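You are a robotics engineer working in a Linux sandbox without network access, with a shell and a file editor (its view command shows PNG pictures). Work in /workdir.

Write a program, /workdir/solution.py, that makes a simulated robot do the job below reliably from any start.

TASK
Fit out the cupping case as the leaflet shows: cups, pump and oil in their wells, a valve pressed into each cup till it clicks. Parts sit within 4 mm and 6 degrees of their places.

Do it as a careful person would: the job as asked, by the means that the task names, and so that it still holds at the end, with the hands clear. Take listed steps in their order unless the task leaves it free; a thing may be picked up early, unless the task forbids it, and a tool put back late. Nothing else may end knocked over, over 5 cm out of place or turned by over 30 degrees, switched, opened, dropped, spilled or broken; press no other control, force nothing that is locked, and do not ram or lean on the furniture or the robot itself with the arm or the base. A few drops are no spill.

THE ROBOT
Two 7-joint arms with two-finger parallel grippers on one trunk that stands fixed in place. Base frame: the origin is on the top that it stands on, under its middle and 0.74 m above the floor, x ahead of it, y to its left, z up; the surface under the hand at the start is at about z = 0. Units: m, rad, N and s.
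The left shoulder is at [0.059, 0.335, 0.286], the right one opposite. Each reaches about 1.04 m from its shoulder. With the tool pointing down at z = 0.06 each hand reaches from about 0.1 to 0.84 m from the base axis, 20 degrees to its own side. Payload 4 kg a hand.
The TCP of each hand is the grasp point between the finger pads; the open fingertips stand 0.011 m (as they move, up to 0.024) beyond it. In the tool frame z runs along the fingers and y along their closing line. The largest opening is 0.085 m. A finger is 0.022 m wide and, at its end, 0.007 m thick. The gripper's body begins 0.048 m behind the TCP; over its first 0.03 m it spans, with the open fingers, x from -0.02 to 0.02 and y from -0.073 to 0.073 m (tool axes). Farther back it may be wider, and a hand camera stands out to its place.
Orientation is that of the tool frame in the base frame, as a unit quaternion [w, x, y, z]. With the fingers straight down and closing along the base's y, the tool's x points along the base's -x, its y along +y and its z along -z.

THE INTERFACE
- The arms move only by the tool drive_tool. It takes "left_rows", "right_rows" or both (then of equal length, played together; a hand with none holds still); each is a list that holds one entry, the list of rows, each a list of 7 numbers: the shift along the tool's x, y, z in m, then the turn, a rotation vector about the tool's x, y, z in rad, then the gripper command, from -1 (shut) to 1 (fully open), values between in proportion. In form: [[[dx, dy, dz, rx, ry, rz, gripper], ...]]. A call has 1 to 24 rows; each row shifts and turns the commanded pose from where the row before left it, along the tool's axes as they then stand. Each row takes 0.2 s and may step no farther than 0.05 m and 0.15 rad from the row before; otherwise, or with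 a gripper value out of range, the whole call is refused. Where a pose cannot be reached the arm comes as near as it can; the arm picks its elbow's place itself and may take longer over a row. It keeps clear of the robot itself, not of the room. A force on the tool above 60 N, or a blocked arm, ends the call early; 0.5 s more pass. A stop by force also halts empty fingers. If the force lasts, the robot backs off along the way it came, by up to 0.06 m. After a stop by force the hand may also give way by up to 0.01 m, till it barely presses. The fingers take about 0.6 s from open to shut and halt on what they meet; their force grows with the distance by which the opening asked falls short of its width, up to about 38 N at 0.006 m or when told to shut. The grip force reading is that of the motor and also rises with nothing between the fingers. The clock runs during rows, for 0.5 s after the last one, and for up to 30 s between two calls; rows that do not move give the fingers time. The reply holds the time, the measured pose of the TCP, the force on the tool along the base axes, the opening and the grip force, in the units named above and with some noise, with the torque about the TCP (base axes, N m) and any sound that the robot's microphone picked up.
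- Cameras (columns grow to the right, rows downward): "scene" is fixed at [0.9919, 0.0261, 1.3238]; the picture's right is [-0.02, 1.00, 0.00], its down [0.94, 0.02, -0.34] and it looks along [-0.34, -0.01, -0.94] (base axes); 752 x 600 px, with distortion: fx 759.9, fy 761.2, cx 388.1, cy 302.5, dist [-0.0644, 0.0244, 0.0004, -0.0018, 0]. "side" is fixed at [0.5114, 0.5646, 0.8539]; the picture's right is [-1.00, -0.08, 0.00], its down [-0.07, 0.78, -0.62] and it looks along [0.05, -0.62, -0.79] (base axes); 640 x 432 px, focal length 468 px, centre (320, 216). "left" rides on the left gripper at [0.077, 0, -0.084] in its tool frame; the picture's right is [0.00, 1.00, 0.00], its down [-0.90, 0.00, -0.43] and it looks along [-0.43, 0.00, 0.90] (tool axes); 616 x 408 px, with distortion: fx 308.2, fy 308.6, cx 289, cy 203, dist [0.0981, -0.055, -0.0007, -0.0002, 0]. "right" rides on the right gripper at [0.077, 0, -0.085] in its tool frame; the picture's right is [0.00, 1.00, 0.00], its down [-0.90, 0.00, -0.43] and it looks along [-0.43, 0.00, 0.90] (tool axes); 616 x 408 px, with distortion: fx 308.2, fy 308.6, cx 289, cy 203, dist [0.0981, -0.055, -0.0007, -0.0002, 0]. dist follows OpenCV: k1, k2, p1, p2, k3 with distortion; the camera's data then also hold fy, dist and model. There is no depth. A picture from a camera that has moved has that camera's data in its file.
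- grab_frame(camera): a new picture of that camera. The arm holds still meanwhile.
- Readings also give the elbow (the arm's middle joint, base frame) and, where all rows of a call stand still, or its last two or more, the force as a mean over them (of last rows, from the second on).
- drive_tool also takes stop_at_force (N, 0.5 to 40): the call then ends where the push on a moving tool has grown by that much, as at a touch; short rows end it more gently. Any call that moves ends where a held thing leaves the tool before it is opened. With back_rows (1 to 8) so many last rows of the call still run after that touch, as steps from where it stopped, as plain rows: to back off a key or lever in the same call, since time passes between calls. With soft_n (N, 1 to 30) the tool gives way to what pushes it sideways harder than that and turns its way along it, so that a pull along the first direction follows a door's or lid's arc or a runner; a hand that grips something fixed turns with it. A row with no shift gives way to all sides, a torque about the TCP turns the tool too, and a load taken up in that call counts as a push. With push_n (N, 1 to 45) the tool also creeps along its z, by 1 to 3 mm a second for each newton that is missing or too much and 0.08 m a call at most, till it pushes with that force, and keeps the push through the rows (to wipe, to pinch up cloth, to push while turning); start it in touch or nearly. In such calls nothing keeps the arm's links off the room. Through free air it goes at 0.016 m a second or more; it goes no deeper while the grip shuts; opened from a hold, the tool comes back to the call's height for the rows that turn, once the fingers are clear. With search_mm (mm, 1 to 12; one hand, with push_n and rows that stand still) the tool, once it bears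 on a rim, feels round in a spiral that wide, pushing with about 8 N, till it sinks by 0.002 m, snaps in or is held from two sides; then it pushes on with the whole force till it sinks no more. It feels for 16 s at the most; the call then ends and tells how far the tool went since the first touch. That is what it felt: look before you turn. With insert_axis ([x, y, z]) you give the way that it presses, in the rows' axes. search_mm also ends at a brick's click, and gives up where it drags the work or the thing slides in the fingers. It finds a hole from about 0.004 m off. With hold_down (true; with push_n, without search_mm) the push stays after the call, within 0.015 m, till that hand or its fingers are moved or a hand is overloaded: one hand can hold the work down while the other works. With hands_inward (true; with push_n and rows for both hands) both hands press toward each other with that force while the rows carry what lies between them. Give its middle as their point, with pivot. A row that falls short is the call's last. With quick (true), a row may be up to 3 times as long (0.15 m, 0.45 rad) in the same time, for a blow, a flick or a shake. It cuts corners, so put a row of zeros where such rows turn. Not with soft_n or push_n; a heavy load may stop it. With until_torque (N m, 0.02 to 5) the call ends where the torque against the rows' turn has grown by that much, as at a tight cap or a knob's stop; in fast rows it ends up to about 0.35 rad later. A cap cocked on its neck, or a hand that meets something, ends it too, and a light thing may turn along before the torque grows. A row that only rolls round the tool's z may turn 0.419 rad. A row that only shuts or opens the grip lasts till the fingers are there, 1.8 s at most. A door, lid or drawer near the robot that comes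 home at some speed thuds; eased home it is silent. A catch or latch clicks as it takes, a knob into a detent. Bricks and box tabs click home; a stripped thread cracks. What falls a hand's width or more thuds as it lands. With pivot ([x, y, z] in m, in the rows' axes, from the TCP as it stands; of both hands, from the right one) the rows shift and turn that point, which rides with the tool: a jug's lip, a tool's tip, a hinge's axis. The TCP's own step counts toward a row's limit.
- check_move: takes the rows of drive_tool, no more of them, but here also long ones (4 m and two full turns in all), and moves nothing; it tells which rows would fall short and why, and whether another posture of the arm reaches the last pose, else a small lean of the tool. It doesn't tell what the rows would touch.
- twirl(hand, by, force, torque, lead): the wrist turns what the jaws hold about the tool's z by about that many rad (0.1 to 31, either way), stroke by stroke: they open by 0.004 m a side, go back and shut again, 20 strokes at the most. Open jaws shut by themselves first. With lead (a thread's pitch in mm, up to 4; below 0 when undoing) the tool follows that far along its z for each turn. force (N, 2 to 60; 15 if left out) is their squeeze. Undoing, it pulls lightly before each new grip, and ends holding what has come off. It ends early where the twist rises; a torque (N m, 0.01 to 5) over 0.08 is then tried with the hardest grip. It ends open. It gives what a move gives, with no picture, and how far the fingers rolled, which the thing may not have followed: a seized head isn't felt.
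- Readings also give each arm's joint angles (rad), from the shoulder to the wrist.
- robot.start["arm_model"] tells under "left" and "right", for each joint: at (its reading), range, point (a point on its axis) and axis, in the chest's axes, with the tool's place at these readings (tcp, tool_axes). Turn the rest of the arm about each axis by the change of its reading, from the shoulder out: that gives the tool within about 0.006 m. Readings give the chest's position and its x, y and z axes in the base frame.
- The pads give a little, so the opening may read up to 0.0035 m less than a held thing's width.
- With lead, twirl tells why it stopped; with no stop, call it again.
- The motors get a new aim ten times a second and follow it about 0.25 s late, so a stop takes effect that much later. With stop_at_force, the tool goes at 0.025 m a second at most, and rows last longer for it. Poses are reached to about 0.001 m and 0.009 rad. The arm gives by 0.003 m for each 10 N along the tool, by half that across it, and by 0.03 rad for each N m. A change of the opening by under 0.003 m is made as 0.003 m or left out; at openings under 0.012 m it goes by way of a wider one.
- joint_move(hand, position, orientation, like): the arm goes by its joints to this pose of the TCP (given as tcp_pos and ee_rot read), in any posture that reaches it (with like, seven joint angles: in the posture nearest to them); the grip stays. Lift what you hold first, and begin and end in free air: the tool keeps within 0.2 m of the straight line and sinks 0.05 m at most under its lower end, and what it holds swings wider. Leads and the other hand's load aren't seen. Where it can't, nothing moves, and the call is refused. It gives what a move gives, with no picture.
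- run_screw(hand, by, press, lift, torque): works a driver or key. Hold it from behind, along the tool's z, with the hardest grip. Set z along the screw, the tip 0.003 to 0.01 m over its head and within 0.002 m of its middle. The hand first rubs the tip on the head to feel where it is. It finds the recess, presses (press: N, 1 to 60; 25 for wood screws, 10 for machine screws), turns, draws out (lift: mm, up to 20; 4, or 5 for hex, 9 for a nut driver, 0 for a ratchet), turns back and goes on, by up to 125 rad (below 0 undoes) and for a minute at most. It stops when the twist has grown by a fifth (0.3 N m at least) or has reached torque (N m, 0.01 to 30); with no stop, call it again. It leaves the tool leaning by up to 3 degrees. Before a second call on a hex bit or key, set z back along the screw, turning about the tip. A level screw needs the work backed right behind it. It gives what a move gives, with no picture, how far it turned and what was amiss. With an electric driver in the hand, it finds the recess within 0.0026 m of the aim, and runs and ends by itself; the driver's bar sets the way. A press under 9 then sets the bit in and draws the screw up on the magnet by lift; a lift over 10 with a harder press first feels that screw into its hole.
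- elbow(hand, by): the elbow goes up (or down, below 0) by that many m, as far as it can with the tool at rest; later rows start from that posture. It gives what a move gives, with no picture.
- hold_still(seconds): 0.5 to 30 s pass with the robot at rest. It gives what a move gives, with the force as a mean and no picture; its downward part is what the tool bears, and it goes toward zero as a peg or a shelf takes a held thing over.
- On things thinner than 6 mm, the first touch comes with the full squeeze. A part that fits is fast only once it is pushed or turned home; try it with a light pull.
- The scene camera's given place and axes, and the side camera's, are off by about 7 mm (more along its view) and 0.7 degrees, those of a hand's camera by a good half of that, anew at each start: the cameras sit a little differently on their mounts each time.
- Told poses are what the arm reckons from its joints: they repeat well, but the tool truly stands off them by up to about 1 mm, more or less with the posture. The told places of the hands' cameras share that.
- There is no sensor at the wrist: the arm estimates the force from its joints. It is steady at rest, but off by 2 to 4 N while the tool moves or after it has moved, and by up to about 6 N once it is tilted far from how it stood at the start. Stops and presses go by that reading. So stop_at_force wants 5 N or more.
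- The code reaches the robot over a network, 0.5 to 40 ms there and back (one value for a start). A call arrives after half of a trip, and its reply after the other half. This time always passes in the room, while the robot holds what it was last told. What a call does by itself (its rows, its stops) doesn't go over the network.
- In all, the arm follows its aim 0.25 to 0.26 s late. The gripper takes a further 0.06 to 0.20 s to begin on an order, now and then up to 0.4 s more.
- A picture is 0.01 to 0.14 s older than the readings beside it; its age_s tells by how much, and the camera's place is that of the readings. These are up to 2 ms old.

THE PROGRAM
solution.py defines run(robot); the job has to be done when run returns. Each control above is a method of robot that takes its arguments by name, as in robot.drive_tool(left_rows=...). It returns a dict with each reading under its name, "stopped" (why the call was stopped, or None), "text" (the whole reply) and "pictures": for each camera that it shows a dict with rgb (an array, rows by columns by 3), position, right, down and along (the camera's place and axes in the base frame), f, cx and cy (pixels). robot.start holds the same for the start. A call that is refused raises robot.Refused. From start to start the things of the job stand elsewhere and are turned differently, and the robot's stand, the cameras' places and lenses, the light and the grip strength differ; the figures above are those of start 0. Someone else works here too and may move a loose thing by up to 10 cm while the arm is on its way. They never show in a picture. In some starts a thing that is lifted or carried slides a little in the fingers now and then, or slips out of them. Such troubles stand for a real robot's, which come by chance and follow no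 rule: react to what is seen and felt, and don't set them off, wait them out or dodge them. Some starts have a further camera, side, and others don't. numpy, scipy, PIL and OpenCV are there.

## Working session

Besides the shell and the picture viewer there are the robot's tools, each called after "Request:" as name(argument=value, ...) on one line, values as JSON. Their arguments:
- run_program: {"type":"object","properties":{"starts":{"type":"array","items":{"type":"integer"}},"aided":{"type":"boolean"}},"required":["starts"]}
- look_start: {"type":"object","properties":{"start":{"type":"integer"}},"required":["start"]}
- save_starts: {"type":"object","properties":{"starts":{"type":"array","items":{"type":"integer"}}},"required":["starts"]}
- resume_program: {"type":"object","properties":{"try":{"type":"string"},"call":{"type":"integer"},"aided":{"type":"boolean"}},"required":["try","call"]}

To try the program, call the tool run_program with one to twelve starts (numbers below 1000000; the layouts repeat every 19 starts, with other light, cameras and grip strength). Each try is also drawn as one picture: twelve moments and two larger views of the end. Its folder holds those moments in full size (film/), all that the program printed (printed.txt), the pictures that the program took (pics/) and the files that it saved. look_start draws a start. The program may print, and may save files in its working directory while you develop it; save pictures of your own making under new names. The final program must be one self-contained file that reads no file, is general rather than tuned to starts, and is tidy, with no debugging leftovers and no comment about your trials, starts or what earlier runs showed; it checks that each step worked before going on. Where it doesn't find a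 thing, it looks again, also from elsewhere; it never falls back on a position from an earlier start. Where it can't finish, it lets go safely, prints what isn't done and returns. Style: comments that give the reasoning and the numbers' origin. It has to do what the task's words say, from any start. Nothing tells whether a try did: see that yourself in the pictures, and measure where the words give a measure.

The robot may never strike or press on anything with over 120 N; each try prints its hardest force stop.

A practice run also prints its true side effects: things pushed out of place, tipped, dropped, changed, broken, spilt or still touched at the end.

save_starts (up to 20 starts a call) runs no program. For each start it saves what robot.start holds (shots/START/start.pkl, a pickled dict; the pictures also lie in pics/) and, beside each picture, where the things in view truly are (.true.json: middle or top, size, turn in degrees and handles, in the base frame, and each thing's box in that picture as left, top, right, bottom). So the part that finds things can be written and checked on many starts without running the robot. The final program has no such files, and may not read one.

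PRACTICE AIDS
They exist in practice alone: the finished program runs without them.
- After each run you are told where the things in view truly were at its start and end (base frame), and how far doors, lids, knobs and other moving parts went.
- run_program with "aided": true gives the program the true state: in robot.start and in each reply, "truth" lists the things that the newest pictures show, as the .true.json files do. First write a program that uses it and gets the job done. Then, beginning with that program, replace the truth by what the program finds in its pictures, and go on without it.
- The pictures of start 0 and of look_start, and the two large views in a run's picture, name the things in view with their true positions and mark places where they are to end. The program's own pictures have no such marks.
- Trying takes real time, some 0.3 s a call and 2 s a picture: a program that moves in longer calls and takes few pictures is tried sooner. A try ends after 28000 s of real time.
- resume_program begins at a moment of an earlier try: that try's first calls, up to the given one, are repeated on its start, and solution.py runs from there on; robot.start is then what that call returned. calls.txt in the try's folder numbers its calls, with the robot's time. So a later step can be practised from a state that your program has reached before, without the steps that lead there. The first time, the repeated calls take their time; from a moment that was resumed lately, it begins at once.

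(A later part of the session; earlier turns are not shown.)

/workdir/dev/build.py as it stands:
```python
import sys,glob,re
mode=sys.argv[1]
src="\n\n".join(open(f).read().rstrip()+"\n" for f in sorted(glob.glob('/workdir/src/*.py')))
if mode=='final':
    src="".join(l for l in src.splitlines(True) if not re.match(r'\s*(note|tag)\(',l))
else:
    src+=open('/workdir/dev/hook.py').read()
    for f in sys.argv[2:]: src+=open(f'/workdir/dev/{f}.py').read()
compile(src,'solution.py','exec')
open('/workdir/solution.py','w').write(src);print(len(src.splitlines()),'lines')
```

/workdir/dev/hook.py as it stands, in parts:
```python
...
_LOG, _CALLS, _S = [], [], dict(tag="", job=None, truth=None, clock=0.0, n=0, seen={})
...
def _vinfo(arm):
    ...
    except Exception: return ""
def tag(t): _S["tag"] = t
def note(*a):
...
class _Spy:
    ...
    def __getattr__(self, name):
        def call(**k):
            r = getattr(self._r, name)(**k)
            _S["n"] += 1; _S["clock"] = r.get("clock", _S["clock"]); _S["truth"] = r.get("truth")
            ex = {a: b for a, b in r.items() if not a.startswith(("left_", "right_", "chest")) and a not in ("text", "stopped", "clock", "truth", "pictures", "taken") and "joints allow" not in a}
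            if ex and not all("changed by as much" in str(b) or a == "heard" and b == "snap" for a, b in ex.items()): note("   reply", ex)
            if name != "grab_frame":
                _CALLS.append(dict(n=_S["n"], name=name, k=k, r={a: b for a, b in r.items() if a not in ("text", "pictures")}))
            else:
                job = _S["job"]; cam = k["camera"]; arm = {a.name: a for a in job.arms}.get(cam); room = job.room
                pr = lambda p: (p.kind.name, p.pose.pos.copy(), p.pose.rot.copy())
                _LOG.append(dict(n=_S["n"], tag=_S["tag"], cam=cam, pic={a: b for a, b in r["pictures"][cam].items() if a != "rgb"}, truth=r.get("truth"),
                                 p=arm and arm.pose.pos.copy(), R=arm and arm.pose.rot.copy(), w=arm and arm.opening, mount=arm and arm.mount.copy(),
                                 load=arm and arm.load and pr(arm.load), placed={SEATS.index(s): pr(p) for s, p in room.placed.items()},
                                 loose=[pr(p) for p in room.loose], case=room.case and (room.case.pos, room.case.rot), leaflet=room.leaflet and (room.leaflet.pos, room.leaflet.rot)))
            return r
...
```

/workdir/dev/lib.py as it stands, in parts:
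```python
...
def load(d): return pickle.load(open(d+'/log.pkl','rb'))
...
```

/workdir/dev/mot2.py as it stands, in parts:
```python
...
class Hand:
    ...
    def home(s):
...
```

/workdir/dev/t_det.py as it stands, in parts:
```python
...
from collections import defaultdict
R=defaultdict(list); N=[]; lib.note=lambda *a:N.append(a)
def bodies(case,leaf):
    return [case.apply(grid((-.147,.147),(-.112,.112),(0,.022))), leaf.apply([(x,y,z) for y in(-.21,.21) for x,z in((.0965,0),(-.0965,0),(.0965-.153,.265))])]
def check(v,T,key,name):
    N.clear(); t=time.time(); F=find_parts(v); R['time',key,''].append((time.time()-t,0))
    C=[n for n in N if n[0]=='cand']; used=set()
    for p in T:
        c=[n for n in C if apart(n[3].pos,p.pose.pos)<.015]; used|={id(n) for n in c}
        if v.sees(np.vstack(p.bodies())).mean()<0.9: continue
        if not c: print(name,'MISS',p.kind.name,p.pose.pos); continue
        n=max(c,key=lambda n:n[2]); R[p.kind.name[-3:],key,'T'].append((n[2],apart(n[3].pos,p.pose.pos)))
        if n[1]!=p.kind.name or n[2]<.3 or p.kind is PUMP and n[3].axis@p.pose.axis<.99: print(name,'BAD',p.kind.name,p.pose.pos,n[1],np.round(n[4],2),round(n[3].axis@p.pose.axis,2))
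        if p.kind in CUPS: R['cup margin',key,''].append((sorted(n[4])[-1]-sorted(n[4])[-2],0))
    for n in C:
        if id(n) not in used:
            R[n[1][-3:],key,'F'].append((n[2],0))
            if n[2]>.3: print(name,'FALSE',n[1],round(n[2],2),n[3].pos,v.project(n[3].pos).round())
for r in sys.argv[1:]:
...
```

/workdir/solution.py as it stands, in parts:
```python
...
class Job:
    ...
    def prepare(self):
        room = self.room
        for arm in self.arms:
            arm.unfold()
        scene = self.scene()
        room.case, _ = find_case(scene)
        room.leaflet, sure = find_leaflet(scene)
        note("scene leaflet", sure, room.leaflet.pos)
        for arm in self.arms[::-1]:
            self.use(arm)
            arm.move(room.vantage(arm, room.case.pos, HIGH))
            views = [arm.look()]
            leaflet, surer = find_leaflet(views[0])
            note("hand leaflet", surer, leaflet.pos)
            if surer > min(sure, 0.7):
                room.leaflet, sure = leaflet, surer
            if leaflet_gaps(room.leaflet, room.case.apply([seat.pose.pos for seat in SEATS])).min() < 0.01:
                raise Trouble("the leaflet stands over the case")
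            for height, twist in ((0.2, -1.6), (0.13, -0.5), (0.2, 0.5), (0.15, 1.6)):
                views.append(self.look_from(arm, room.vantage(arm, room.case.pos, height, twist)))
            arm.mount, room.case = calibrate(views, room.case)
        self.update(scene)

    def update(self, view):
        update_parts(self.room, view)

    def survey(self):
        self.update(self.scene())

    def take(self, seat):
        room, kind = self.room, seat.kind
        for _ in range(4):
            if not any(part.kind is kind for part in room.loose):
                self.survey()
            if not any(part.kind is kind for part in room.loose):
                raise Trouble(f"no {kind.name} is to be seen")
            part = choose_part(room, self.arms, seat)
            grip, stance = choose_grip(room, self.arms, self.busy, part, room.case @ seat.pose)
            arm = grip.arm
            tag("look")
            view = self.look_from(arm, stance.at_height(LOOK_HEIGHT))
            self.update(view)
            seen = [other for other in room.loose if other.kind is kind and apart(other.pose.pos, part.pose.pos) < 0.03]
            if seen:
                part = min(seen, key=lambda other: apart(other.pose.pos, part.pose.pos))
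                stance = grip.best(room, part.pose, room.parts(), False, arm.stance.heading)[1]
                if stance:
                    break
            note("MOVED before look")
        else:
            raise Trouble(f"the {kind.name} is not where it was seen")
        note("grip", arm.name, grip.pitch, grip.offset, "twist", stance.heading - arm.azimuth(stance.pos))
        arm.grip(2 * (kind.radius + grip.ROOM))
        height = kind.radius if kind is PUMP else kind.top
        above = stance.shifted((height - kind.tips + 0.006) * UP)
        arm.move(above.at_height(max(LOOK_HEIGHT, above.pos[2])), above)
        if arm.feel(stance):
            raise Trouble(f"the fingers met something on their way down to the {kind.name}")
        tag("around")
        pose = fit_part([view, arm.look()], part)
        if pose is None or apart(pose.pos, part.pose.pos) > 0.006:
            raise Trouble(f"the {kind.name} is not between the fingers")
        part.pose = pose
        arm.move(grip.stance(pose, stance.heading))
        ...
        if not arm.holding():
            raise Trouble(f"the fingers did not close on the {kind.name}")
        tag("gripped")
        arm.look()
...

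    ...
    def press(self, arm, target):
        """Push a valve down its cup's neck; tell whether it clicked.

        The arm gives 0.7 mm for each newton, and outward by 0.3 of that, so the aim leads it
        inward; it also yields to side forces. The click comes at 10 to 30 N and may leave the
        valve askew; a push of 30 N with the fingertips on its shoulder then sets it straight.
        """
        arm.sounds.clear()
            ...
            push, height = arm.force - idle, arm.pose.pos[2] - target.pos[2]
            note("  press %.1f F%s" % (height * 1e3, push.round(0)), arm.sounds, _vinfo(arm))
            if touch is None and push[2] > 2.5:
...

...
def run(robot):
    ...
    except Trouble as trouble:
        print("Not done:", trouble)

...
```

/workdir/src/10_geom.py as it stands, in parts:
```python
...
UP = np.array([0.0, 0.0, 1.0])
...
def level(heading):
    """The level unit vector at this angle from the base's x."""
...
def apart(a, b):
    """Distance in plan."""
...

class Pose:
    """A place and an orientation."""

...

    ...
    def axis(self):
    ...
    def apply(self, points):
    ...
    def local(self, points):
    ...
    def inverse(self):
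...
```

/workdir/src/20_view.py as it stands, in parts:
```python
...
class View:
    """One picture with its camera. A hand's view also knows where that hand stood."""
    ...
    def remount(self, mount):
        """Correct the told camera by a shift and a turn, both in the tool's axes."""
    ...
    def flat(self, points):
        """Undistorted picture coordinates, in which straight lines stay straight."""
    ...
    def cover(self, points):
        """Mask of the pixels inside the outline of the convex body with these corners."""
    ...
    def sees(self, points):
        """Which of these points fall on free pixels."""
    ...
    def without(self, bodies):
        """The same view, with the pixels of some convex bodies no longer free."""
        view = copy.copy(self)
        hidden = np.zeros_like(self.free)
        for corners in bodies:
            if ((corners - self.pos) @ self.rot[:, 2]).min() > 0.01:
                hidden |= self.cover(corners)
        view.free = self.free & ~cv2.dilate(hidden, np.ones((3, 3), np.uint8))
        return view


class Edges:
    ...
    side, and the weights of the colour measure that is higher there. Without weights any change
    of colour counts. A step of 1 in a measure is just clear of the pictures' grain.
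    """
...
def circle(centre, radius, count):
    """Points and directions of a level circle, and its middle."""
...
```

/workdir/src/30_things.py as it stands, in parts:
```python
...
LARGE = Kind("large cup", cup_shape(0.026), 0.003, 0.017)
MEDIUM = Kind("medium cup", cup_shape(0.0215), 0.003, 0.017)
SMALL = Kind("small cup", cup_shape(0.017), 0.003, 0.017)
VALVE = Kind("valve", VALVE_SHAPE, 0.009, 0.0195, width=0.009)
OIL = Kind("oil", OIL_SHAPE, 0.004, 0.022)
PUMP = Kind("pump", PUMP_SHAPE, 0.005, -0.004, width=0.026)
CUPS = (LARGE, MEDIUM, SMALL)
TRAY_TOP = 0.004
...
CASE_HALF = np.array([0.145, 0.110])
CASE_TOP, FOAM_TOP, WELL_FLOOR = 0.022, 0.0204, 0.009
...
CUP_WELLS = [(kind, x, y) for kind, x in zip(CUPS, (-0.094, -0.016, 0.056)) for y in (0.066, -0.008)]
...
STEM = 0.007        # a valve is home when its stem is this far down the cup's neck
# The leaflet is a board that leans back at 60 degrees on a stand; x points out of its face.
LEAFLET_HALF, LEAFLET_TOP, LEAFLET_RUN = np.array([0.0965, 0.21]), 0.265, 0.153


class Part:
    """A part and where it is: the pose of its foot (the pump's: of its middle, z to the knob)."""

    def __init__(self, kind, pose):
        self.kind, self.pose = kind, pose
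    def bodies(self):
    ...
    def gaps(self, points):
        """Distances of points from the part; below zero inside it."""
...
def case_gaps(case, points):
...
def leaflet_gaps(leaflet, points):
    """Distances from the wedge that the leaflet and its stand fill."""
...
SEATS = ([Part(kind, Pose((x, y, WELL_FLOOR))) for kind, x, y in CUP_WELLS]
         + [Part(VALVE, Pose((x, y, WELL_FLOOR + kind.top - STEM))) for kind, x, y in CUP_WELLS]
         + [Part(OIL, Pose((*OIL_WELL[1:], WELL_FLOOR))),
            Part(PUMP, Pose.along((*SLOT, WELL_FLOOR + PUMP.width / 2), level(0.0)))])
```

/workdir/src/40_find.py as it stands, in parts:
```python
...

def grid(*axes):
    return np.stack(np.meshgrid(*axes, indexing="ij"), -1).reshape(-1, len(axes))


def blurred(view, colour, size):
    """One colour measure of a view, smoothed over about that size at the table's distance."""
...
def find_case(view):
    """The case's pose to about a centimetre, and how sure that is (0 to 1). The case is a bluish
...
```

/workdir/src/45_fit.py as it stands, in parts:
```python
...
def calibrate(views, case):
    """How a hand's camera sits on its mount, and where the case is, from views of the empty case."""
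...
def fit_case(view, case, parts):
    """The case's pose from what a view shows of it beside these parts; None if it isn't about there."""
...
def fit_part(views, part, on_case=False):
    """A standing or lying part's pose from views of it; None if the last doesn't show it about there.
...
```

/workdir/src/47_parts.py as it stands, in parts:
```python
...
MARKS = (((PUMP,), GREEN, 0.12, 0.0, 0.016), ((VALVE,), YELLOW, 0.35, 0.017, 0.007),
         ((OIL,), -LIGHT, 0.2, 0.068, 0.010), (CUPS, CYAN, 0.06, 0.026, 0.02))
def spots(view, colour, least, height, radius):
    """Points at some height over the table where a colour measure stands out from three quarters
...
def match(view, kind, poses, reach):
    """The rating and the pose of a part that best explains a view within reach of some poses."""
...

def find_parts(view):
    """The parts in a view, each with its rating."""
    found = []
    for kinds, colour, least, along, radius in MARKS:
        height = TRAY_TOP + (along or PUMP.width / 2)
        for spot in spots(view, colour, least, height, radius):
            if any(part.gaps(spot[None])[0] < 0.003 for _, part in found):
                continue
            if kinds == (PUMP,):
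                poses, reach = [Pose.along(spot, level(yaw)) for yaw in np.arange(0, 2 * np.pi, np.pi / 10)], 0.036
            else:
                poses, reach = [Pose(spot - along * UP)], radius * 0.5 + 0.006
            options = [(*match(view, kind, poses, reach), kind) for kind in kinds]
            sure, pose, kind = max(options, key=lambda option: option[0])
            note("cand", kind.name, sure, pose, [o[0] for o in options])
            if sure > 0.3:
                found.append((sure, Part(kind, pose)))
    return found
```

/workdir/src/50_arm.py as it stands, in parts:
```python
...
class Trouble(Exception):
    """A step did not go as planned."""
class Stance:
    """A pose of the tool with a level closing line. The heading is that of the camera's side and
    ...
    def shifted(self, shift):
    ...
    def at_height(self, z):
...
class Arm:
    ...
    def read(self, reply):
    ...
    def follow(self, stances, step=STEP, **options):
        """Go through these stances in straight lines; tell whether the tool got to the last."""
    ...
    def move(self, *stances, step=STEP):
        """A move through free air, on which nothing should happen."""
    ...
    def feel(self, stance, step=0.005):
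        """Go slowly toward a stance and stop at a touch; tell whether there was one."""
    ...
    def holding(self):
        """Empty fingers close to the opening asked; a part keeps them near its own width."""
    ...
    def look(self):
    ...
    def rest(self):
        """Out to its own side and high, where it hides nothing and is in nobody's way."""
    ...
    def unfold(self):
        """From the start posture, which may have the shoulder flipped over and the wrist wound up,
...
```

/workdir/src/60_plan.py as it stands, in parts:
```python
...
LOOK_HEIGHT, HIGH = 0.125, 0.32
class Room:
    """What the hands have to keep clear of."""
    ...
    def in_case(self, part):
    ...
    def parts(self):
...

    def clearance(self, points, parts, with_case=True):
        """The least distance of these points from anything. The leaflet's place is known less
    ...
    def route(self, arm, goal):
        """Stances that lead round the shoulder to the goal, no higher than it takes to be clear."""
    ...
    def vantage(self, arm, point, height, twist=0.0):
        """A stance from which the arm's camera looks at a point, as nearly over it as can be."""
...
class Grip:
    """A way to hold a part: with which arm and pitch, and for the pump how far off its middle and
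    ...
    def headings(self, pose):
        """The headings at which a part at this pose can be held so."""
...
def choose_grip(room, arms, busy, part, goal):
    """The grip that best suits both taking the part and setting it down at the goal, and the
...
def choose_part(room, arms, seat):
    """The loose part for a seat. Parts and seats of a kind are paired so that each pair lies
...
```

```bash
cd /workdir && python3 - <<'E'
p='src/20_view.py'; s=open(p).read()
s=s.replace("""        for corners in bodies:
            if ((corners - self.pos) @ self.rot[:, 2]).min() > 0.01:
                hidden |= self.cover(corners)
""","""        for points in bodies:
            ahead = (points - self.pos) @ self.rot[:, 2] > 0.02
            if ahead.sum() > 2:
                hidden |= self.cover(points[ahead])
""")
s=s.replace('''"""The same view, with the pixels of some convex bodies no longer free."""''','''"""The same view, with the pixels of some convex bodies (each a set of points) no longer free."""''')
open(p,'w').write(s)

p='src/10_geom.py'; s=open(p).read()
s=s.replace('''class Pose:''','''def grid(*axes):
    return np.stack(np.meshgrid(*axes, indexing="ij"), -1).reshape(-1, len(axes))


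class Pose:''')
open(p,'w').write(s)
p='src/40_find.py'; s=open(p).read()
s=s.replace('''def grid(*axes):
    return np.stack(np.meshgrid(*axes, indexing="ij"), -1).reshape(-1, len(axes))


''','')
open(p,'w').write(s)

p='src/30_things.py'; s=open(p).read()
s=s.replace('''LEAFLET_HALF, LEAFLET_TOP, LEAFLET_RUN = np.array([0.0965, 0.21]), 0.265, 0.153
''','''LEAFLET_HALF, LEAFLET_TOP, LEAFLET_RUN = np.array([0.0965, 0.21]), 0.265, 0.153

# Points whose convex hulls are the case and the leaflet.
CASE_BODY = grid(*(np.linspace(-1, 1, 9) * half for half in CASE_HALF + 0.002), (0.0, CASE_TOP))
LEAFLET_BODY = np.array([(x + up * (LEAFLET_HALF[0] - LEAFLET_RUN - x), y, up * LEAFLET_TOP) for x, y, up in grid(
    (-LEAFLET_HALF[0], LEAFLET_HALF[0]), np.linspace(-1, 1, 15) * LEAFLET_HALF[1], np.linspace(0, 1, 12))])
''')
open(p,'w').write(s)

p='src/47_parts.py'; s=open(p).read()
s=s[:s.index('def find_parts')]+'''def find_parts(view):
    """The parts in a view. Real ones rate 0.4 to 0.7; a tray's corner can pass for half a cup."""
    found = []
    for kinds, colour, least, along, radius in MARKS:
        for spot in spots(view, colour, least, TRAY_TOP + (along or PUMP.width / 2), radius):
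            if any(part.gaps(spot[None])[0] < 0.003 for _, part in found):
                continue
            if kinds == (PUMP,):
                poses, reach = [Pose.along(spot, level(yaw)) for yaw in np.arange(0, 2 * np.pi, np.pi / 10)], 0.036
            else:
                poses, reach = [Pose(spot - along * UP)], radius * 0.5 + 0.006
            options = [(*match(view, kind, poses, reach), kind) for kind in kinds]
            sure, pose, kind = max(options, key=lambda option: option[0])
            tag("cand", kind.name, sure, pose, [o[0] for o in options])
            if sure > (0.36 if kind in (OIL, PUMP) else 0.45):
                found.append((sure, Part(kind, pose)))
    return [part for _, part in found]
'''
open(p,'w').write(s)

p='src/60_plan.py'; s=open(p).read()
s=s.replace('''    def clearance(self, points''','''    def update(self, view):
        """Take the loose parts from a view, and keep those that it could not have shown."""
        posts = [np.vstack([circle((*post[:2], z), 0.052, 12)[0] for z in np.linspace(0, min(post[2], 0.3), 7)])
                 for post in self.posts]
        view = view.without([self.case.apply(CASE_BODY), self.leaflet.apply(LEAFLET_BODY), *posts]
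                            + [body for part in self.placed.values() for body in self.in_case(part).bodies()])
        found = find_parts(view)
        view = view.without(body for part in found for body in part.bodies())
        hidden = [part for part in self.loose if view.sees(np.vstack(part.bodies())).mean() < 0.9
                  and not any(other.kind is part.kind and apart(other.pose.pos, part.pose.pos) < 0.02
                              or apart(other.pose.pos, part.pose.pos) < 0.012 for other in found)]
        self.loose = found + hidden

    def clearance(self, points''')
open(p,'w').write(s)
E
cat > src/70_job.py <<'E'
# ----------------------------------------------------------------------------------------------
# The job
# ----------------------------------------------------------------------------------------------

class Job:
    # Where to aim on each further go at a well or a neck, along the tool's x and y: about one
    # play's width to each side.
    NUDGES = 0.0013 * np.array([(0, 0, 0), (0, 0, 0), (1, 0, 0), (-1, 0, 0), (0, 1, 0), (0, -1, 0)])

    def __init__(self, robot):
        self.robot = robot
        self.arms = [Arm(robot, "right"), Arm(robot, "left")]
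        self.room = Room(self.arms)
        self.busy = None                # the one arm that is away from its rest
        self.scene_mount = np.zeros(6)
        self.grip = self.origin = None  # how the part in hand is held, and where it was taken

    # ---- Looking ----

    def use(self, arm):
        if self.busy not in (None, arm):
            self.busy.move(*self.room.route(self.busy, self.busy.rest()))
        self.busy = arm

    def scene(self):
        self.use(None)
        return View(self.robot.grab_frame(camera="scene")["pictures"]["scene"], mount=self.scene_mount)

    def look_from(self, arm, stance):
        if stance is None:
            raise Trouble(f"the {arm.name} arm finds no place to look from")
        self.use(arm)
        if arm.asked < arm.WIDEST:
            arm.grip(arm.WIDEST)
        arm.move(*self.room.route(arm, stance))
        return arm.look()

    def sweep(self):
        """Views of the table: the scene camera's, then the hands' from above everything."""
        yield self.scene()
        for arm in self.arms:
            for reach, azimuth in ((0.35, 0.2), (0.35, -0.5), (0.35, -1.2), (0.55, -0.8), (0.55, -0.3), (0.55, 0.2)):
                self.use(arm)
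                azimuth *= arm.side
                arm.move(Stance(arm.shoulder + reach * level(azimuth), azimuth).at_height(HIGH))
                yield arm.look()

    def locate(self, find, name, views):
        """The best that a finder makes of some views. It stops at one that leaves no doubt."""
        pose, best = None, 0.0
        for view in views:
            pose, best = max((pose, best), find(view), key=lambda result: result[1])
            note("locate", name, best, pose.pos)
            if best > 0.65:
                break
        if best < 0.5:
            raise Trouble(f"the {name} is not to be seen")
        return pose

    def prepare(self):
        """Find the case, the leaflet and the parts. The empty case serves as the pattern on which
        each camera is set right."""
        room = self.room
        for arm in self.arms:
            arm.unfold()
        room.case = self.locate(find_case, "case", self.sweep())
        for arm in self.arms[::-1]:
            self.use(arm)
            arm.move(room.vantage(arm, room.case.pos, HIGH))
            views = [arm.look()]
            if room.leaflet is None:
                room.leaflet = self.locate(find_leaflet, "leaflet", itertools.chain(views, self.sweep()))
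            room.case = self.locate(find_case, "case", itertools.chain(views, self.sweep()))
            if leaflet_gaps(room.leaflet, room.case.apply([seat.pose.pos for seat in SEATS])).min() < 0.01:
                raise Trouble("the leaflet stands over the case")
            for height, twist, aside in ((0.2, -1.6, 0.06), (0.13, -0.5, -0.06), (0.2, 0.5, 0.06), (0.15, 1.6, -0.06)):
                views.append(self.look_from(arm, room.vantage(arm, room.case.apply((aside, 0, 0)), height, twist)))
            arm.mount, room.case, share = calibrate(views, room.case)
            if share < 0.7:
                raise Trouble(f"the {arm.name} camera's pictures of the case don't agree")
        scene = self.scene()
        seen, sure = find_case(scene)
        if sure > 0.5 and apart(seen.pos, room.case.pos) < 0.05:
            self.scene_mount[:3] = room.case.pos - seen.pos
            scene.remount(self.scene_mount)
        room.update(scene)

    def seek(self, kind):
        """Look until a loose part of this kind is known. From afar one cup can pass for another,
        so the others are looked at first."""
        room = self.room

        def views():
            yield self.scene()
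            for part in [part for part in room.loose if part.kind in CUPS and kind in CUPS]:
                arm = min(self.arms, key=lambda arm: apart(arm.shoulder, part.pose.pos))
                yield self.look_from(arm, room.vantage(arm, part.pose.pos, 0.16))
            yield from self.sweep()

        more = views()
        while not any(part.kind is kind for part in room.loose):
            view = next(more, None)
            if view is None:
                raise Trouble(f"no {kind.name} is to be seen")
            note("SEEK", kind.name)
            room.update(view)

    # ---- Taking ----

    def approach(self, seat):
        """Bring an arm over a part for this seat, and see that the part is still there."""
        room, kind = self.room, seat.kind
        for _ in range(5):
            self.seek(kind)
            part = choose_part(room, self.arms, seat)
            grip, stance = choose_grip(room, self.arms, self.busy, part, room.case @ seat.pose)
            tag("look")
            view = self.look_from(grip.arm, stance.at_height(LOOK_HEIGHT))
            room.loose.remove(part)
            room.update(view)
            for seen in room.loose:
                if seen.kind is kind and apart(seen.pose.pos, part.pose.pos) < 0.02 and seen.pose.axis @ part.pose.axis > 0.97:
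                    stance = grip.best(room, seen.pose, room.parts(), False, grip.arm.stance.heading)[1]
                    if stance:
                        return seen, grip, stance, view
            note("MOVED before look")
        raise Trouble(f"the {kind.name} is not where it was seen")

    def take(self, seat):
        room, kind = self.room, seat.kind
        part, grip, stance, first = self.approach(seat)
        arm = grip.arm
        others = [body for other in room.parts() if other is not part and other.kind not in CUPS for body in other.bodies()]

        def measure(*views):
            pose = fit_part([view.without(others) for view in views], part)
            if pose is None or apart(pose.pos, part.pose.pos) > 0.005:
                raise Trouble(f"the {kind.name} is no longer under the hand")
            part.pose = pose
            return grip.stance(pose, stance.heading)

        note("grip", arm.name, grip.pitch, grip.offset, "twist", stance.heading - arm.azimuth(stance.pos))
        arm.grip(2 * (kind.radius + grip.ROOM))
        above = stance.shifted(((kind.radius if kind is PUMP else kind.top) - kind.tips + 0.012) * UP)
        arm.move(above.at_height(max(LOOK_HEIGHT, above.pos[2])), above)
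        tag("above")
        if arm.feel(measure(first, arm.look())):
            raise Trouble(f"the fingers met something on their way down to the {kind.name}")
        tag("around")
        arm.move(measure(first, arm.look()))
        arm.grip(kind.width - kind.squeeze)
        held = arm.pose.inverse() @ part.pose
        held.pos[1] = 0.0   # the fingers centre it
        arm.load = Part(kind, held)
        note("gripped", arm.opening, arm.grip_force)
        if not arm.holding():
            raise Trouble(f"the fingers did not close on the {kind.name}")
        room.loose.remove(part)
        self.grip, self.origin = grip, part.pose
        arm.move(arm.stance.shifted(0.03 * UP), step=0.015)

    # ---- Setting down ----

    def aim(self, goal, heading):
        """The stance that brings the held part to the goal, however it lies in the fingers. A valve
        is pushed by the fingertips, which set it along the tool, so only its tip is aimed."""
        kind, held = self.grip.kind, self.grip.arm.load.pose
        x, y, z = held.axis
        if kind is PUMP:
            stance = Stance(goal.pos, heading + np.arctan(y / x), np.arctan(z / x))
        else:
            stance = Stance(goal.pos, heading, self.grip.pitch if kind is VALVE else np.arctan2(x, -z))
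        return stance.shifted(-stance.pose.rot @ held.pos)

    def hover(self, goal, height):
        """Bring the held part over a goal; give the tool's heading there."""
        room, arm = self.room, self.grip.arm
        stance = self.grip.best(room, goal, room.parts(), True, arm.stance.heading)[1]
        if stance is None:
            raise Trouble(f"the {self.grip.kind.name}'s place is out of reach")
        arm.move(*room.route(arm, self.aim(goal, stance.heading).shifted(height * UP)))
        return stance.heading

    def line_up(self, seat, height):
        """Hover over a seat and measure the part and the seat in one picture, so that errors of
        the camera and of the arm cancel. Gives the stance at which the part is home."""
        room, arm, kind = self.room, self.grip.arm, seat.kind
        for _ in range(3):
            expected = room.case @ seat.pose
            heading = self.hover(expected, height)
            tag("over")
            view = arm.look()
            arm.load.pose = fit_held(view, arm.load)
            held = Part(kind, arm.pose @ arm.load.pose)
            case = fit_case(view, room.case, room.parts() + [held])
            if case is None:
                note("CASE LOST")
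                self.refind_case(arm)
                continue
            room.case, goal = case, case @ seat.pose
            if kind is VALVE:
                cup = room.in_case(room.placed[SEATS[SEATS.index(seat) - len(CUP_WELLS)]])
                opaque = [body for part in room.parts() + [held] if part.kind not in CUPS for body in part.bodies()]
                foot = fit_part([view.without(opaque)], cup, on_case=True)
                if foot is None:
                    raise Trouble("the valve's cup is not in its well")
                goal = Pose(foot.apply((0, 0, cup.kind.top - STEM)))
            if apart(goal.pos, expected.pos) < 0.006:
                return self.aim(goal, self.grip.headings(goal)[0] if kind is PUMP else heading)
        raise Trouble("the case is not where it was seen")

    def refind_case(self, arm):
        """Look for the case from above, in case it has been moved."""
        room = self.room
        arm.move(*room.route(arm, room.vantage(arm, room.case.pos, HIGH)))
        view = arm.look()
        if arm.load:
            view = view.without(Part(arm.load.kind, arm.pose @ arm.load.pose).bodies())
        case, sure = find_case(view)
        if sure > 0.4:
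            room.case = fit_case(view, case, [Part(part.kind, case @ part.pose) for part in room.placed.values()]) or room.case

    def lower(self, arm, target):
        """Lower the held part till it bears; tell whether it got down. The pump is let go 3.5 mm
        early, where the fingertips reach the foam."""
        last = 0.0035 if arm.load.kind is PUMP else -0.0015
        touched = arm.feel(target.shifted(last * UP), 0.003)
        note("lowered", touched, (arm.pose.pos - target.pos) * 1e3, arm.force)
        return arm.pose.pos[2] - target.pos[2] < max(last, 0) + 0.003

    def press(self, arm, target):
        """Push a valve down its cup's neck; tell whether it clicked.

        The arm gives 0.7 mm for each newton, and outward by 0.3 of that, so the aim leads it
        inward; it also yields to side forces. The click comes at 10 to 30 N and may leave the
        valve askew; a push of 30 N with the fingertips on its shoulder then sets it straight.
        """
        arm.sounds.clear()
        idle, inward, yielded = arm.force, -level(arm.azimuth(target.pos)), np.zeros(3)
        touch = None
        for depth in np.arange(-0.005, 0.046, 0.005):
            give = max(0.0, arm.pose.pos[2] - arm.stance.pos[2]) + 0.003 * (depth > -0.004)
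            arm.follow([target.shifted(-depth * UP + 0.3 * give * inward + yielded)], 0.0025)
            push, height = arm.force - idle, arm.pose.pos[2] - target.pos[2]
            note("  press %.1f F%s" % (height * 1e3, push.round(0)), arm.sounds, _vinfo(arm))
            if touch is None and push[2] > 2.5:
                touch = push[2], height
            # A stem in the neck sinks by at least 0.15 mm a newton, one on the rim not at all.
            on_rim = touch and push[2] > touch[0] + 11 and touch[1] - height < 0.0007
            if push[2] > 30 if arm.sounds else push[2] > 46 or on_rim:
                break
            yielded += 0.0003 * push * (1, 1, 0)
        arm.follow([Stance(arm.pose.pos, target.heading, target.pitch).shifted(0.001 * UP)], 0.008)
        return bool(arm.sounds)

    def let_go(self, arm):
        """Open the fingers just clear of the part and rise."""
        if arm.load:
            arm.grip(max(arm.opening, 2 * arm.load.kind.radius) + 2 * Grip.EASE)
            arm.load = None
        arm.move(arm.stance.at_height(max(LOOK_HEIGHT, min(arm.stance.pos[2] + 0.03, HIGH))), step=0.02)
        arm.grip(arm.WIDEST)

    def put(self, seat):
        arm, kind = self.grip.arm, seat.kind
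        rim = STEM if kind is VALVE else FOAM_TOP - WELL_FLOOR
        for nudge in self.NUDGES:
            target = self.line_up(seat, rim + 0.012)
            target = target.shifted(target.pose.rot @ nudge)
            arm.move(target.shifted((rim + 0.003) * UP))
            if (self.press if kind is VALVE else self.lower)(arm, target):
                self.let_go(arm)
                self.room.placed[seat] = Part(kind, seat.pose)
                tag("placed")
                self.inspect(arm.look(), [seat])
                return
            note("NOT IN")
            arm.move(target.shifted((rim + 0.012) * UP), step=0.01)
        raise Trouble(f"the {kind.name} does not go home")

    def inspect(self, view, seats):
        room = self.room
        case = fit_case(view, room.case, room.parts())
        for seat in seats:
            part = Part(seat.kind, (case or room.case) @ seat.pose)
            opaque = [body for other in room.parts() if other.kind not in CUPS and apart(other.pose.pos, part.pose.pos) > 0.008 for body in other.bodies()]
            pose = fit_part([view.without(opaque)], part, on_case=True)
            note("inspect", seat.kind.name, case is not None, None if pose is None else (pose.pos - part.pose.pos) * 1e3)
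            note_placed(room, seat)

    def recover(self):
        """Get the hand empty and clear. A part that is still held goes back where it was taken."""
        arm = self.busy
        if arm is None:
            return
        tag("trouble")
        arm.look()
        if arm.load and arm.holding():
            arm.move(arm.stance.shifted(0.03 * UP), step=0.015)
            target = self.aim(self.origin, self.hover(self.origin, 0.02))
            self.lower(arm, target)
        self.let_go(arm)
        self.room.update(arm.look())

    def run(self):
        self.prepare()
        for seat in SEATS:
            for _ in range(3):
                try:
                    note("==", SEATS.index(seat), seat.kind.name)
                    self.take(seat)
                    self.put(seat)
                    break
                except Trouble as trouble:
                    note("TROUBLE", trouble)
                    self.recover()
        tag("end")
        self.scene()


def run(robot):
    try:
        Job(robot).run()
    except Trouble as trouble:
        print("Not done:", trouble)
E
cat > dev/watch.py <<'E'

# ---- truth watcher (prints only; nothing flows back) ----
_KN = {'large': LARGE, 'medium': MEDIUM, 'small': SMALL, 'cup valve': VALVE, 'oil': OIL, 'pump': PUMP}
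def _tpart(t):
    for k, K in _KN.items():
        if k in t['name']:
            p = Part(K, Pose.along(t['centre'], level(np.radians(t['yaw']))) if K is PUMP else Pose([*t['centre'][:2], t['centre'][2] - K.top / 2])); p.t = t
            return p
def _tparts(): return [p for p in map(_tpart, _S["truth"] or []) if p]
def _tcase():
    for t in _S["truth"] or []:
        if 'case' in t['name']: return Pose.flat(*t['centre'][:2], np.radians(t['yaw']))
def _near(kind, pos):
    c = [p for p in _tparts() if p.kind is kind]
    return min(c, key=lambda p: np.linalg.norm(p.pose.pos - pos)) if c else None
def note_placed(room, seat):
    case = _tcase()
    if case is None: return
    goal = case @ seat.pose; p = _near(seat.kind, goal.pos)
    if p is None: note("placed: no truth"); return
    d = (p.pose.pos - goal.pos) * 1e3
    note("placed", "BAD" if np.abs(d).max() > 2.6 else "", d, "tilt", p.t['tilt'], p.t['yaw'], "case err", (room.case.pos - case.pos)[:2] * 1e3)
_upd = Room.update
def _upd2(self, view):
    _upd(self, view)
    if not _S["truth"]: return
    note("loose", "".join(p.kind.name[0] for p in self.loose))
    for p in self.loose:
        if view.sees(np.vstack(p.bodies())).mean() > 0.9:
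            q = _near(p.kind, p.pose.pos)
            if q is None or apart(q.pose.pos, p.pose.pos) > 0.012 or q.pose.axis @ p.pose.axis < 0.98: note("   PHANTOM", p.kind.name, p.pose.pos)
    for q in _tparts():
        if case_gaps(self.case, q.pose.pos[None] * (1, 1, 0))[0] > 0 and not any(apart(q.pose.pos, p.pose.pos) < 0.015 for p in self.loose): note("   UNKNOWN", q.kind.name, q.t['centre'], q.t['tilt'])
Room.update = _upd2
_fh = fit_held
def fit_held(view, load):
    r = _fh(view, load); p = _near(load.kind, (view.tool @ r).pos)
    if p:
        d = (view.tool.local(p.pose.pos) - r.pos) * 1e3
        note("held err", "OFF" if np.abs(d).max() > 2.5 else "", d, "tilt", p.t['tilt'], "est %.0f" % np.degrees(np.arcsin((view.tool @ r).axis[2]) if load.kind is PUMP else np.arccos(min(1, (view.tool @ r).axis[2]))))
    return r
_K = dict(known=[], held=None)
def _watch(r):
    T = r.get("truth"); job = _S["job"]
    if not T or not job: return
    tools = [np.array(r.get(a.name + "_tcp_pos", a.pose.pos)) for a in job.arms]
    arm = job.busy; mine = None
    if arm and arm.load and arm.name + "_ee_rot" in r:
        w, x, y, z = r[arm.name + "_ee_rot"]; tool = Pose(r[arm.name + "_tcp_pos"], Rotation.from_quat((x, y, z, w)).as_matrix())
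        p = _near(arm.load.kind, (tool @ arm.load.pose).pos)
        if p:
            mine = p.t; now = tool.local(p.t['centre']); h = _K["held"]
            if h and h[0] is arm.load and (np.abs(now - h[1]).max() > 0.0025 or abs(p.t['tilt'] - h[2]) > 4): note("   SLIDE", p.kind.name, (now - h[1]) * 1e3, "tilt", h[2], p.t['tilt'], p.t['centre'], "open", r[arm.name + "_opening"])
            _K["held"] = (arm.load, now, p.t['tilt'])
    for t in T:
        same = [k for k in _K["known"] if k['name'] == t['name']]
        k = min(same, key=lambda k: np.linalg.norm(np.array(k['centre']) - t['centre'])) if same else None
        if k is not None and np.linalg.norm(np.array(k['centre']) - t['centre']) < 0.003 and abs(k['tilt'] - t['tilt']) < 8: continue
        if t is not mine and k is not None and _S["n"] > 14 and min(np.linalg.norm(p - t['centre']) for p in tools) > 0.045 * (1 + (t['tilt'] < 8 and _S["tag"] == "over")):
            note("   CHANGE", t['name'], t['centre'], t['yaw'], "tilt", t['tilt'], "nearest was", k['centre'])
        _K["known"].append(t)
_S["watch"] = _watch
E
python3 - <<'E'
p='/workdir/dev/hook.py'; s=open(p).read()
s=s.replace('def tag(t): _S["tag"] = t','def tag(t, *more):\n    if not more: _S["tag"] = t\ndef note_placed(*a): pass')
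s=s.replace('''_S["truth"] = r.get("truth")\n''','''_S["truth"] = r.get("truth"); _S.get("watch", len)(r)\n''')
open(p,'w').write(s)
p='/workdir/dev/build.py'; s=open(p).read()
s=s.replace("(note|tag)","(note|note_placed|tag)")
open(p,'w').write(s)
p='/workdir/dev/t_det.py'; s=open(p).read()
s=s.replace("lib.note=","lib.tag=").replace("n[2]>.3:","n[2]>(.36 if n[1] in('oil','pump') else .45):")
s=s.replace("return [case.apply(grid((-.147,.147),(-.112,.112),(0,.022))), leaf.apply([(x,y,z) for y in(-.21,.21) for x,z in((.0965,0),(-.0965,0),(.0965-.153,.265))])]","return [case.apply(CASE_BODY),leaf.apply(LEAFLET_BODY)]+[np.vstack([circle((*post,z),.052,12)[0] for z in np.linspace(0,.3,7)]) for post in((0,0),(.06,.335),(.06,-.335))]")
open(p,'w').write(s)
E
python3 dev/t_det.py 014_start1 014_start2 014_start5 014_start10 | grep -v "^('" ; python3 dev/build.py dev watch
```

```text
014_start1:1 FALSE medium cup 0.53 [0.2538 0.035  0.004 ] [327. 250.]
1517 lines
```

Request:
run_program(starts=[101,102], aided=true)

```text
start 101: the program ran to its end; ended at 23 s after 7 calls; force stops 0; side effects: none; picture: runs/015_start101/film.png
truly, at the start (base frame, m): cupping case middle [0.468, -0.008, 0.011], turned 166.0 degrees; large vacuum cup middle [0.295, -0.274, 0.029], turned -105.0 degrees; large vacuum cup middle [0.559, -0.319, 0.033], turned 88.0 degrees; medium vacuum cup middle [0.399, -0.313, 0.033], turned 88.0 degrees; medium vacuum cup middle [0.482, -0.236, 0.033], turned 88.0 degrees; small vacuum cup middle [0.479, -0.316, 0.033], turned 88.0 degrees; small vacuum cup middle [0.562, -0.239, 0.033], turned 88.0 degrees; hand pump middle [0.399, 0.31, 0.017], turned -178.0 degrees; glide oil bottle middle [0.347, 0.246, 0.042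], turned 23.0 degrees; cup valve middle [0.554, 0.232, 0.018], turned 92.0 degrees; cup valve middle [0.509, 0.23, 0.018], turned 92.0 degrees; cup valve middle [0.552, 0.282, 0.018], turned 92.0 degrees; cup valve middle [0.507, 0.28, 0.018], turned 92.0 degrees; cup valve middle [0.55, 0.332, 0.018], turned 92.0 degrees; cup valve middle [0.505, 0.33, 0.018], turned 92.0 degrees; cup tray middle [0.481, -0.276, 0.006], turned 88.0 degrees
truly, at the end (base frame, m): cupping case middle [0.468, -0.008, 0.011], turned 166.0 degrees; large vacuum cup middle [0.295, -0.274, 0.029], turned -105.0 degrees; large vacuum cup middle [0.559, -0.319, 0.033], turned 88.0 degrees; medium vacuum cup middle [0.399, -0.313, 0.033], turned 88.0 degrees; medium vacuum cup middle [0.482, -0.236, 0.033], turned 88.0 degrees; small vacuum cup middle [0.479, -0.316, 0.033], turned 88.0 degrees; small vacuum cup middle [0.562, -0.239, 0.033], turned 88.0 degrees; hand pump middle [0.399, 0.31, 0.017], turned -178.0 degrees; glide oil bottle middle [0.347, 0.246, 0.042], turned 23.0 degrees; cup valve middle [0.554, 0.232, 0.018], turned 92.0 degrees; cup valve middle [0.509, 0.23, 0.018], turned 92.0 degrees; cup valve middle [0.552, 0.282, 0.018], turned 92.0 degrees; cup valve middle [0.507, 0.28, 0.018], turned 92.0 degrees; cup valve middle [0.55, 0.332, 0.018], turned 92.0 degrees; cup valve middle [0.505, 0.33, 0.018], turned 92.0 degrees; leaflet middle [0.18, 0.0, 0.133], turned 90.0 degrees
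CRASH

start 102: the program ran to its end; ended at 24 s after 7 calls; force stops 0; side effects: none; picture: runs/015_start102/film.png
truly, at the start (base frame, m): cupping case middle [0.398, -0.018, 0.011], turned 129.0 degrees; large vacuum cup middle [0.556, -0.261, 0.033], turned 42.0 degrees; large vacuum cup middle [0.706, -0.201, 0.033], turned 137.0 degrees; medium vacuum cup middle [0.597, -0.318, 0.033], turned 137.0 degrees; medium vacuum cup middle [0.593, -0.205, 0.033], turned 137.0 degrees; small vacuum cup middle [0.652, -0.26, 0.033], turned 137.0 degrees; small vacuum cup middle [0.647, -0.147, 0.033], turned 137.0 degrees; hand pump middle [0.146, 0.162, 0.017], turned -138.0 degrees; glide oil bottle middle [0.16, 0.101, 0.042], turned -49.0 degrees; cup valve middle [0.315, 0.202, 0.018], turned 132.0 degrees; cup valve middle [0.281, 0.172, 0.018], turned 132.0 degrees; cup valve middle [0.281, 0.239, 0.018], turned 132.0 degrees; cup valve middle [0.248, 0.209, 0.018], turned 132.0 degrees; cup valve middle [0.247, 0.276, 0.018], turned 132.0 degrees; cup valve middle [0.214, 0.246, 0.018], turned 132.0 degrees; leaflet middle [0.268, -0.232, 0.133], turned 135.0 degrees
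truly, at the end (base frame, m): cupping case middle [0.398, -0.018, 0.011], turned 129.0 degrees; large vacuum cup middle [0.556, -0.261, 0.033], turned 42.0 degrees; large vacuum cup middle [0.706, -0.201, 0.033], turned 137.0 degrees; medium vacuum cup middle [0.597, -0.318, 0.033], turned 137.0 degrees; medium vacuum cup middle [0.593, -0.205, 0.033], turned 137.0 degrees; small vacuum cup middle [0.652, -0.26, 0.033], turned 137.0 degrees; small vacuum cup middle [0.647, -0.147, 0.033], turned 137.0 degrees; hand pump middle [0.146, 0.162, 0.017], turned -138.0 degrees; glide oil bottle middle [0.16, 0.101, 0.042], turned -49.0 degrees; cup valve middle [0.315, 0.202, 0.018], turned 132.0 degrees; cup valve middle [0.281, 0.172, 0.018], turned 132.0 degrees; cup valve middle [0.281, 0.239, 0.018], turned 132.0 degrees; cup valve middle [0.248, 0.209, 0.018], turned 132.0 degrees; cup valve middle [0.247, 0.276, 0.018], turned 132.0 degrees; cup valve middle [0.214, 0.246, 0.018], turned 132.0 degrees; leaflet middle [0.268, -0.232, 0.133], turned 135.0 degrees
CRASH
```

```bash
cd /workdir && tail -8 runs/015_start101/out.txt | cut -c1-200
```

```text
  File "solution.py", line 958, in clearance
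    gaps = [0.05, leaflet_gaps(self.leaflet, points).min() - 0.01]
                  ~~~~~~~~~~~~^^^^^^^^^^^^^^^^^^^^^^
  File "solution.py", line 449, in leaflet_gaps
    x, y, z = leaflet.local(points).T
              ^^^^^^^^^^^^^
AttributeError: 'NoneType' object has no attribute 'local'
[7 23] END real 18 s, cpu 2 s
```

```bash
cd /workdir && grep locate runs/015_*/out.txt; python3 - <<'E'
p='src/70_job.py'; s=open(p).read()
a=s.index('    def prepare(self):'); b=s.index('    def seek(self')
s=s[:a]+'''    def prepare(self):
        """Find the case, the leaflet and the parts. The empty case serves as the pattern on which
        each camera is set right."""
        room = self.room
        for arm in self.arms:
            arm.unfold()
        scene = self.scene()
        room.case = from_afar = self.locate(find_case, "case", scene)

        def align_scene():
            if apart(room.case.pos, from_afar.pos) < 0.04:   # else it was moved meanwhile
                self.scene_mount[:3] = room.case.pos - from_afar.pos
                scene.remount(self.scene_mount)

        for arm in self.arms[::-1]:
            views = [self.look_from(arm, room.vantage(arm, room.case.pos, HIGH))]
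            room.case = self.locate(find_case, "case", views[0])
            if room.leaflet is None:
                align_scene()
                room.leaflet = self.locate(find_leaflet, "leaflet", scene, views[0])
            if leaflet_gaps(room.leaflet, room.case.apply([seat.pose.pos for seat in SEATS])).min() < 0.01:
                raise Trouble("the leaflet stands over the case")
            for height, twist, aside in ((0.2, -1.6, 0.06), (0.13, -0.5, -0.06), (0.2, 0.5, 0.06), (0.15, 1.6, -0.06)):
                views.append(self.look_from(arm, room.vantage(arm, room.case.apply((aside, 0, 0)), height, twist)))
            arm.mount, room.case, share = calibrate(views, room.case)
            if share < 0.7:
                raise Trouble(f"the {arm.name} camera's pictures of the case don't agree")
        align_scene()
        room.update(scene)

'''+s[b:]
s=s.replace('''    def locate(self, find, name, views):
        """The best that a finder makes of some views. It stops at one that leaves no doubt."""
        pose, best = None, 0.0
        for view in views:
''','''    def locate(self, find, name, *views):
        """The best that a finder makes of these views, or of more if they leave some doubt."""
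        pose, best = None, -1.0
        for view in itertools.chain(views, self.sweep()):
''').replace("if best > 0.65:","if best > 0.6:")
s=s.replace('''                self.use(arm)
                azimuth *= arm.side
                arm.move(Stance(arm.shoulder + reach * level(azimuth), azimuth).at_height(HIGH))
                yield arm.look()
''','''                azimuth *= arm.side
                yield self.look_from(arm, Stance(arm.shoulder + reach * level(azimuth), azimuth).at_height(HIGH))
''')
open(p,'w').write(s)
p='src/60_plan.py'; s=open(p).read()
s=s.replace('''        gaps = [0.05, leaflet_gaps(self.leaflet, points).min() - 0.01]
''','''        gaps = [leaflet_gaps(self.leaflet, points).min() - 0.01 if self.leaflet else 0.05]
''')
open(p,'w').write(s)
E
python3 dev/build.py dev watch
```

```text
runs/015_start101/out.txt:[5 17] locate case 0.9263 [ 0.476 -0.002  0.   ]
runs/015_start101/out.txt:[7 23] locate leaflet 0.588 [ 0.182 -0.001  0.   ]
runs/015_start101/out.txt:    room.leaflet = self.locate(find_leaflet, "leaflet", itertools.chain(views, self.sweep()))
runs/015_start101/out.txt:  File "solution.py", line 1132, in locate
runs/015_start102/out.txt:[5 18] locate case 0.9298 [ 0.406 -0.021  0.   ]
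runs/015_start102/out.txt:[7 24] locate leaflet 0.569 [ 0.272 -0.227  0.   ]
runs/015_start102/out.txt:    room.leaflet = self.locate(find_leaflet, "leaflet", itertools.chain(views, self.sweep()))
runs/015_start102/out.txt:  File "solution.py", line 1132, in locate
1517 lines
```

Request:
run_program(starts=[101,102], aided=true)

```text
start 101: the program ran to its end; ended at 262 s after 200 calls; force stops 0; side effects: cs valve is still touched; picture: runs/016_start101/film.png
truly, at the start (base frame, m): cupping case middle [0.468, -0.008, 0.011], turned 166.0 degrees; large vacuum cup middle [0.295, -0.274, 0.029], turned -105.0 degrees; large vacuum cup middle [0.559, -0.319, 0.033], turned 88.0 degrees; medium vacuum cup middle [0.399, -0.313, 0.033], turned 88.0 degrees; medium vacuum cup middle [0.482, -0.236, 0.033], turned 88.0 degrees; small vacuum cup middle [0.479, -0.316, 0.033], turned 88.0 degrees; small vacuum cup middle [0.562, -0.239, 0.033], turned 88.0 degrees; hand pump middle [0.399, 0.31, 0.017], turned -178.0 degrees; glide oil bottle middle [0.347, 0.246, 0.042], turned 23.0 degrees; cup valve middle [0.554, 0.232, 0.018], turned 92.0 degrees; cup valve middle [0.509, 0.23, 0.018], turned 92.0 degrees; cup valve middle [0.552, 0.282, 0.018], turned 92.0 degrees; cup valve middle [0.507, 0.28, 0.018], turned 92.0 degrees; cup valve middle [0.55, 0.332, 0.018], turned 92.0 degrees; cup valve middle [0.505, 0.33, 0.018], turned 92.0 degrees; cup tray middle [0.481, -0.276, 0.006], turned 88.0 degrees
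truly, at the end (base frame, m): cupping case middle [0.468, -0.008, 0.011], turned 166.0 degrees; large vacuum cup middle [0.295, -0.274, 0.029], turned -106.0 degrees; large vacuum cup middle [0.543, -0.094, 0.038], turned 101.0 degrees; medium vacuum cup middle [0.485, -0.004, 0.038], turned 83.0 degrees; medium vacuum cup middle [0.468, -0.075, 0.038], turned 107.0 degrees; small vacuum cup middle [0.416, 0.013, 0.038], turned 129.0 degrees; small vacuum cup middle [0.398, -0.059, 0.038], turned 117.0 degrees; hand pump middle [0.398, 0.31, 0.017], turned -178.0 degrees; glide oil bottle middle [0.347, 0.246, 0.042], turned 23.0 degrees; cup valve middle [0.554, 0.232, 0.018], turned 92.0 degrees; cup valve middle [0.509, 0.23, 0.018], turned 92.0 degrees; cup valve middle [0.552, 0.282, 0.018], turned 92.0 degrees; cup valve middle [0.507, 0.28, 0.018], turned 92.0 degrees; cup valve middle [0.543, -0.094, 0.073], turned 97.0 degrees; cup valve middle [0.561, -0.022, 0.092], turned 91.0 degrees; cup tray middle [0.481, -0.276, 0.006], turned 88.0 degrees
CRASH

start 102: the program ran to its end; ended at 399 s after 318 calls; force stops 0; side effects: none; picture: runs/016_start102/film.png
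truly, at the start (base frame, m): cupping case middle [0.398, -0.018, 0.011], turned 129.0 degrees; large vacuum cup middle [0.556, -0.261, 0.033], turned 42.0 degrees; large vacuum cup middle [0.706, -0.201, 0.033], turned 137.0 degrees; medium vacuum cup middle [0.597, -0.318, 0.033], turned 137.0 degrees; medium vacuum cup middle [0.593, -0.205, 0.033], turned 137.0 degrees; small vacuum cup middle [0.652, -0.26, 0.033], turned 137.0 degrees; small vacuum cup middle [0.647, -0.147, 0.033], turned 137.0 degrees; hand pump middle [0.146, 0.162, 0.017], turned -138.0 degrees; glide oil bottle middle [0.16, 0.101, 0.042], turned -49.0 degrees; cup valve middle [0.315, 0.202, 0.018], turned 132.0 degrees; cup valve middle [0.281, 0.172, 0.018], turned 132.0 degrees; cup valve middle [0.281, 0.239, 0.018], turned 132.0 degrees; cup valve middle [0.248, 0.209, 0.018], turned 132.0 degrees; cup valve middle [0.247, 0.276, 0.018], turned 132.0 degrees; cup valve middle [0.214, 0.246, 0.018], turned 132.0 degrees; leaflet middle [0.268, -0.232, 0.133], turned 135.0 degrees
truly, at the end (base frame, m): cupping case middle [0.398, -0.018, 0.011], turned 129.0 degrees; large vacuum cup middle [0.404, -0.133, 0.038], turned 42.0 degrees; large vacuum cup middle [0.463, -0.087, 0.038], turned 145.0 degrees; medium vacuum cup middle [0.414, -0.025, 0.038], turned 142.0 degrees; medium vacuum cup middle [0.356, -0.071, 0.038], turned 142.0 degrees; small vacuum cup middle [0.312, -0.015, 0.038], turned -178.0 degrees; small vacuum cup middle [0.368, 0.03, 0.038], turned 169.0 degrees; hand pump middle [0.471, 0.01, 0.022], turned 129.0 degrees; glide oil bottle middle [0.306, 0.051, 0.047], turned 23.0 degrees; cup valve middle [0.414, -0.025, 0.073], turned 131.0 degrees; cup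 valve middle [0.463, -0.087, 0.073], turned 132.0 degrees; cup valve middle [0.312, -0.015, 0.073], turned 137.0 degrees; cup valve middle [0.356, -0.071, 0.073], turned 137.0 degrees; cup valve middle [0.368, 0.03, 0.073], turned 132.0 degrees; cup valve middle [0.404, -0.133, 0.073], turned 134.0 degrees
```

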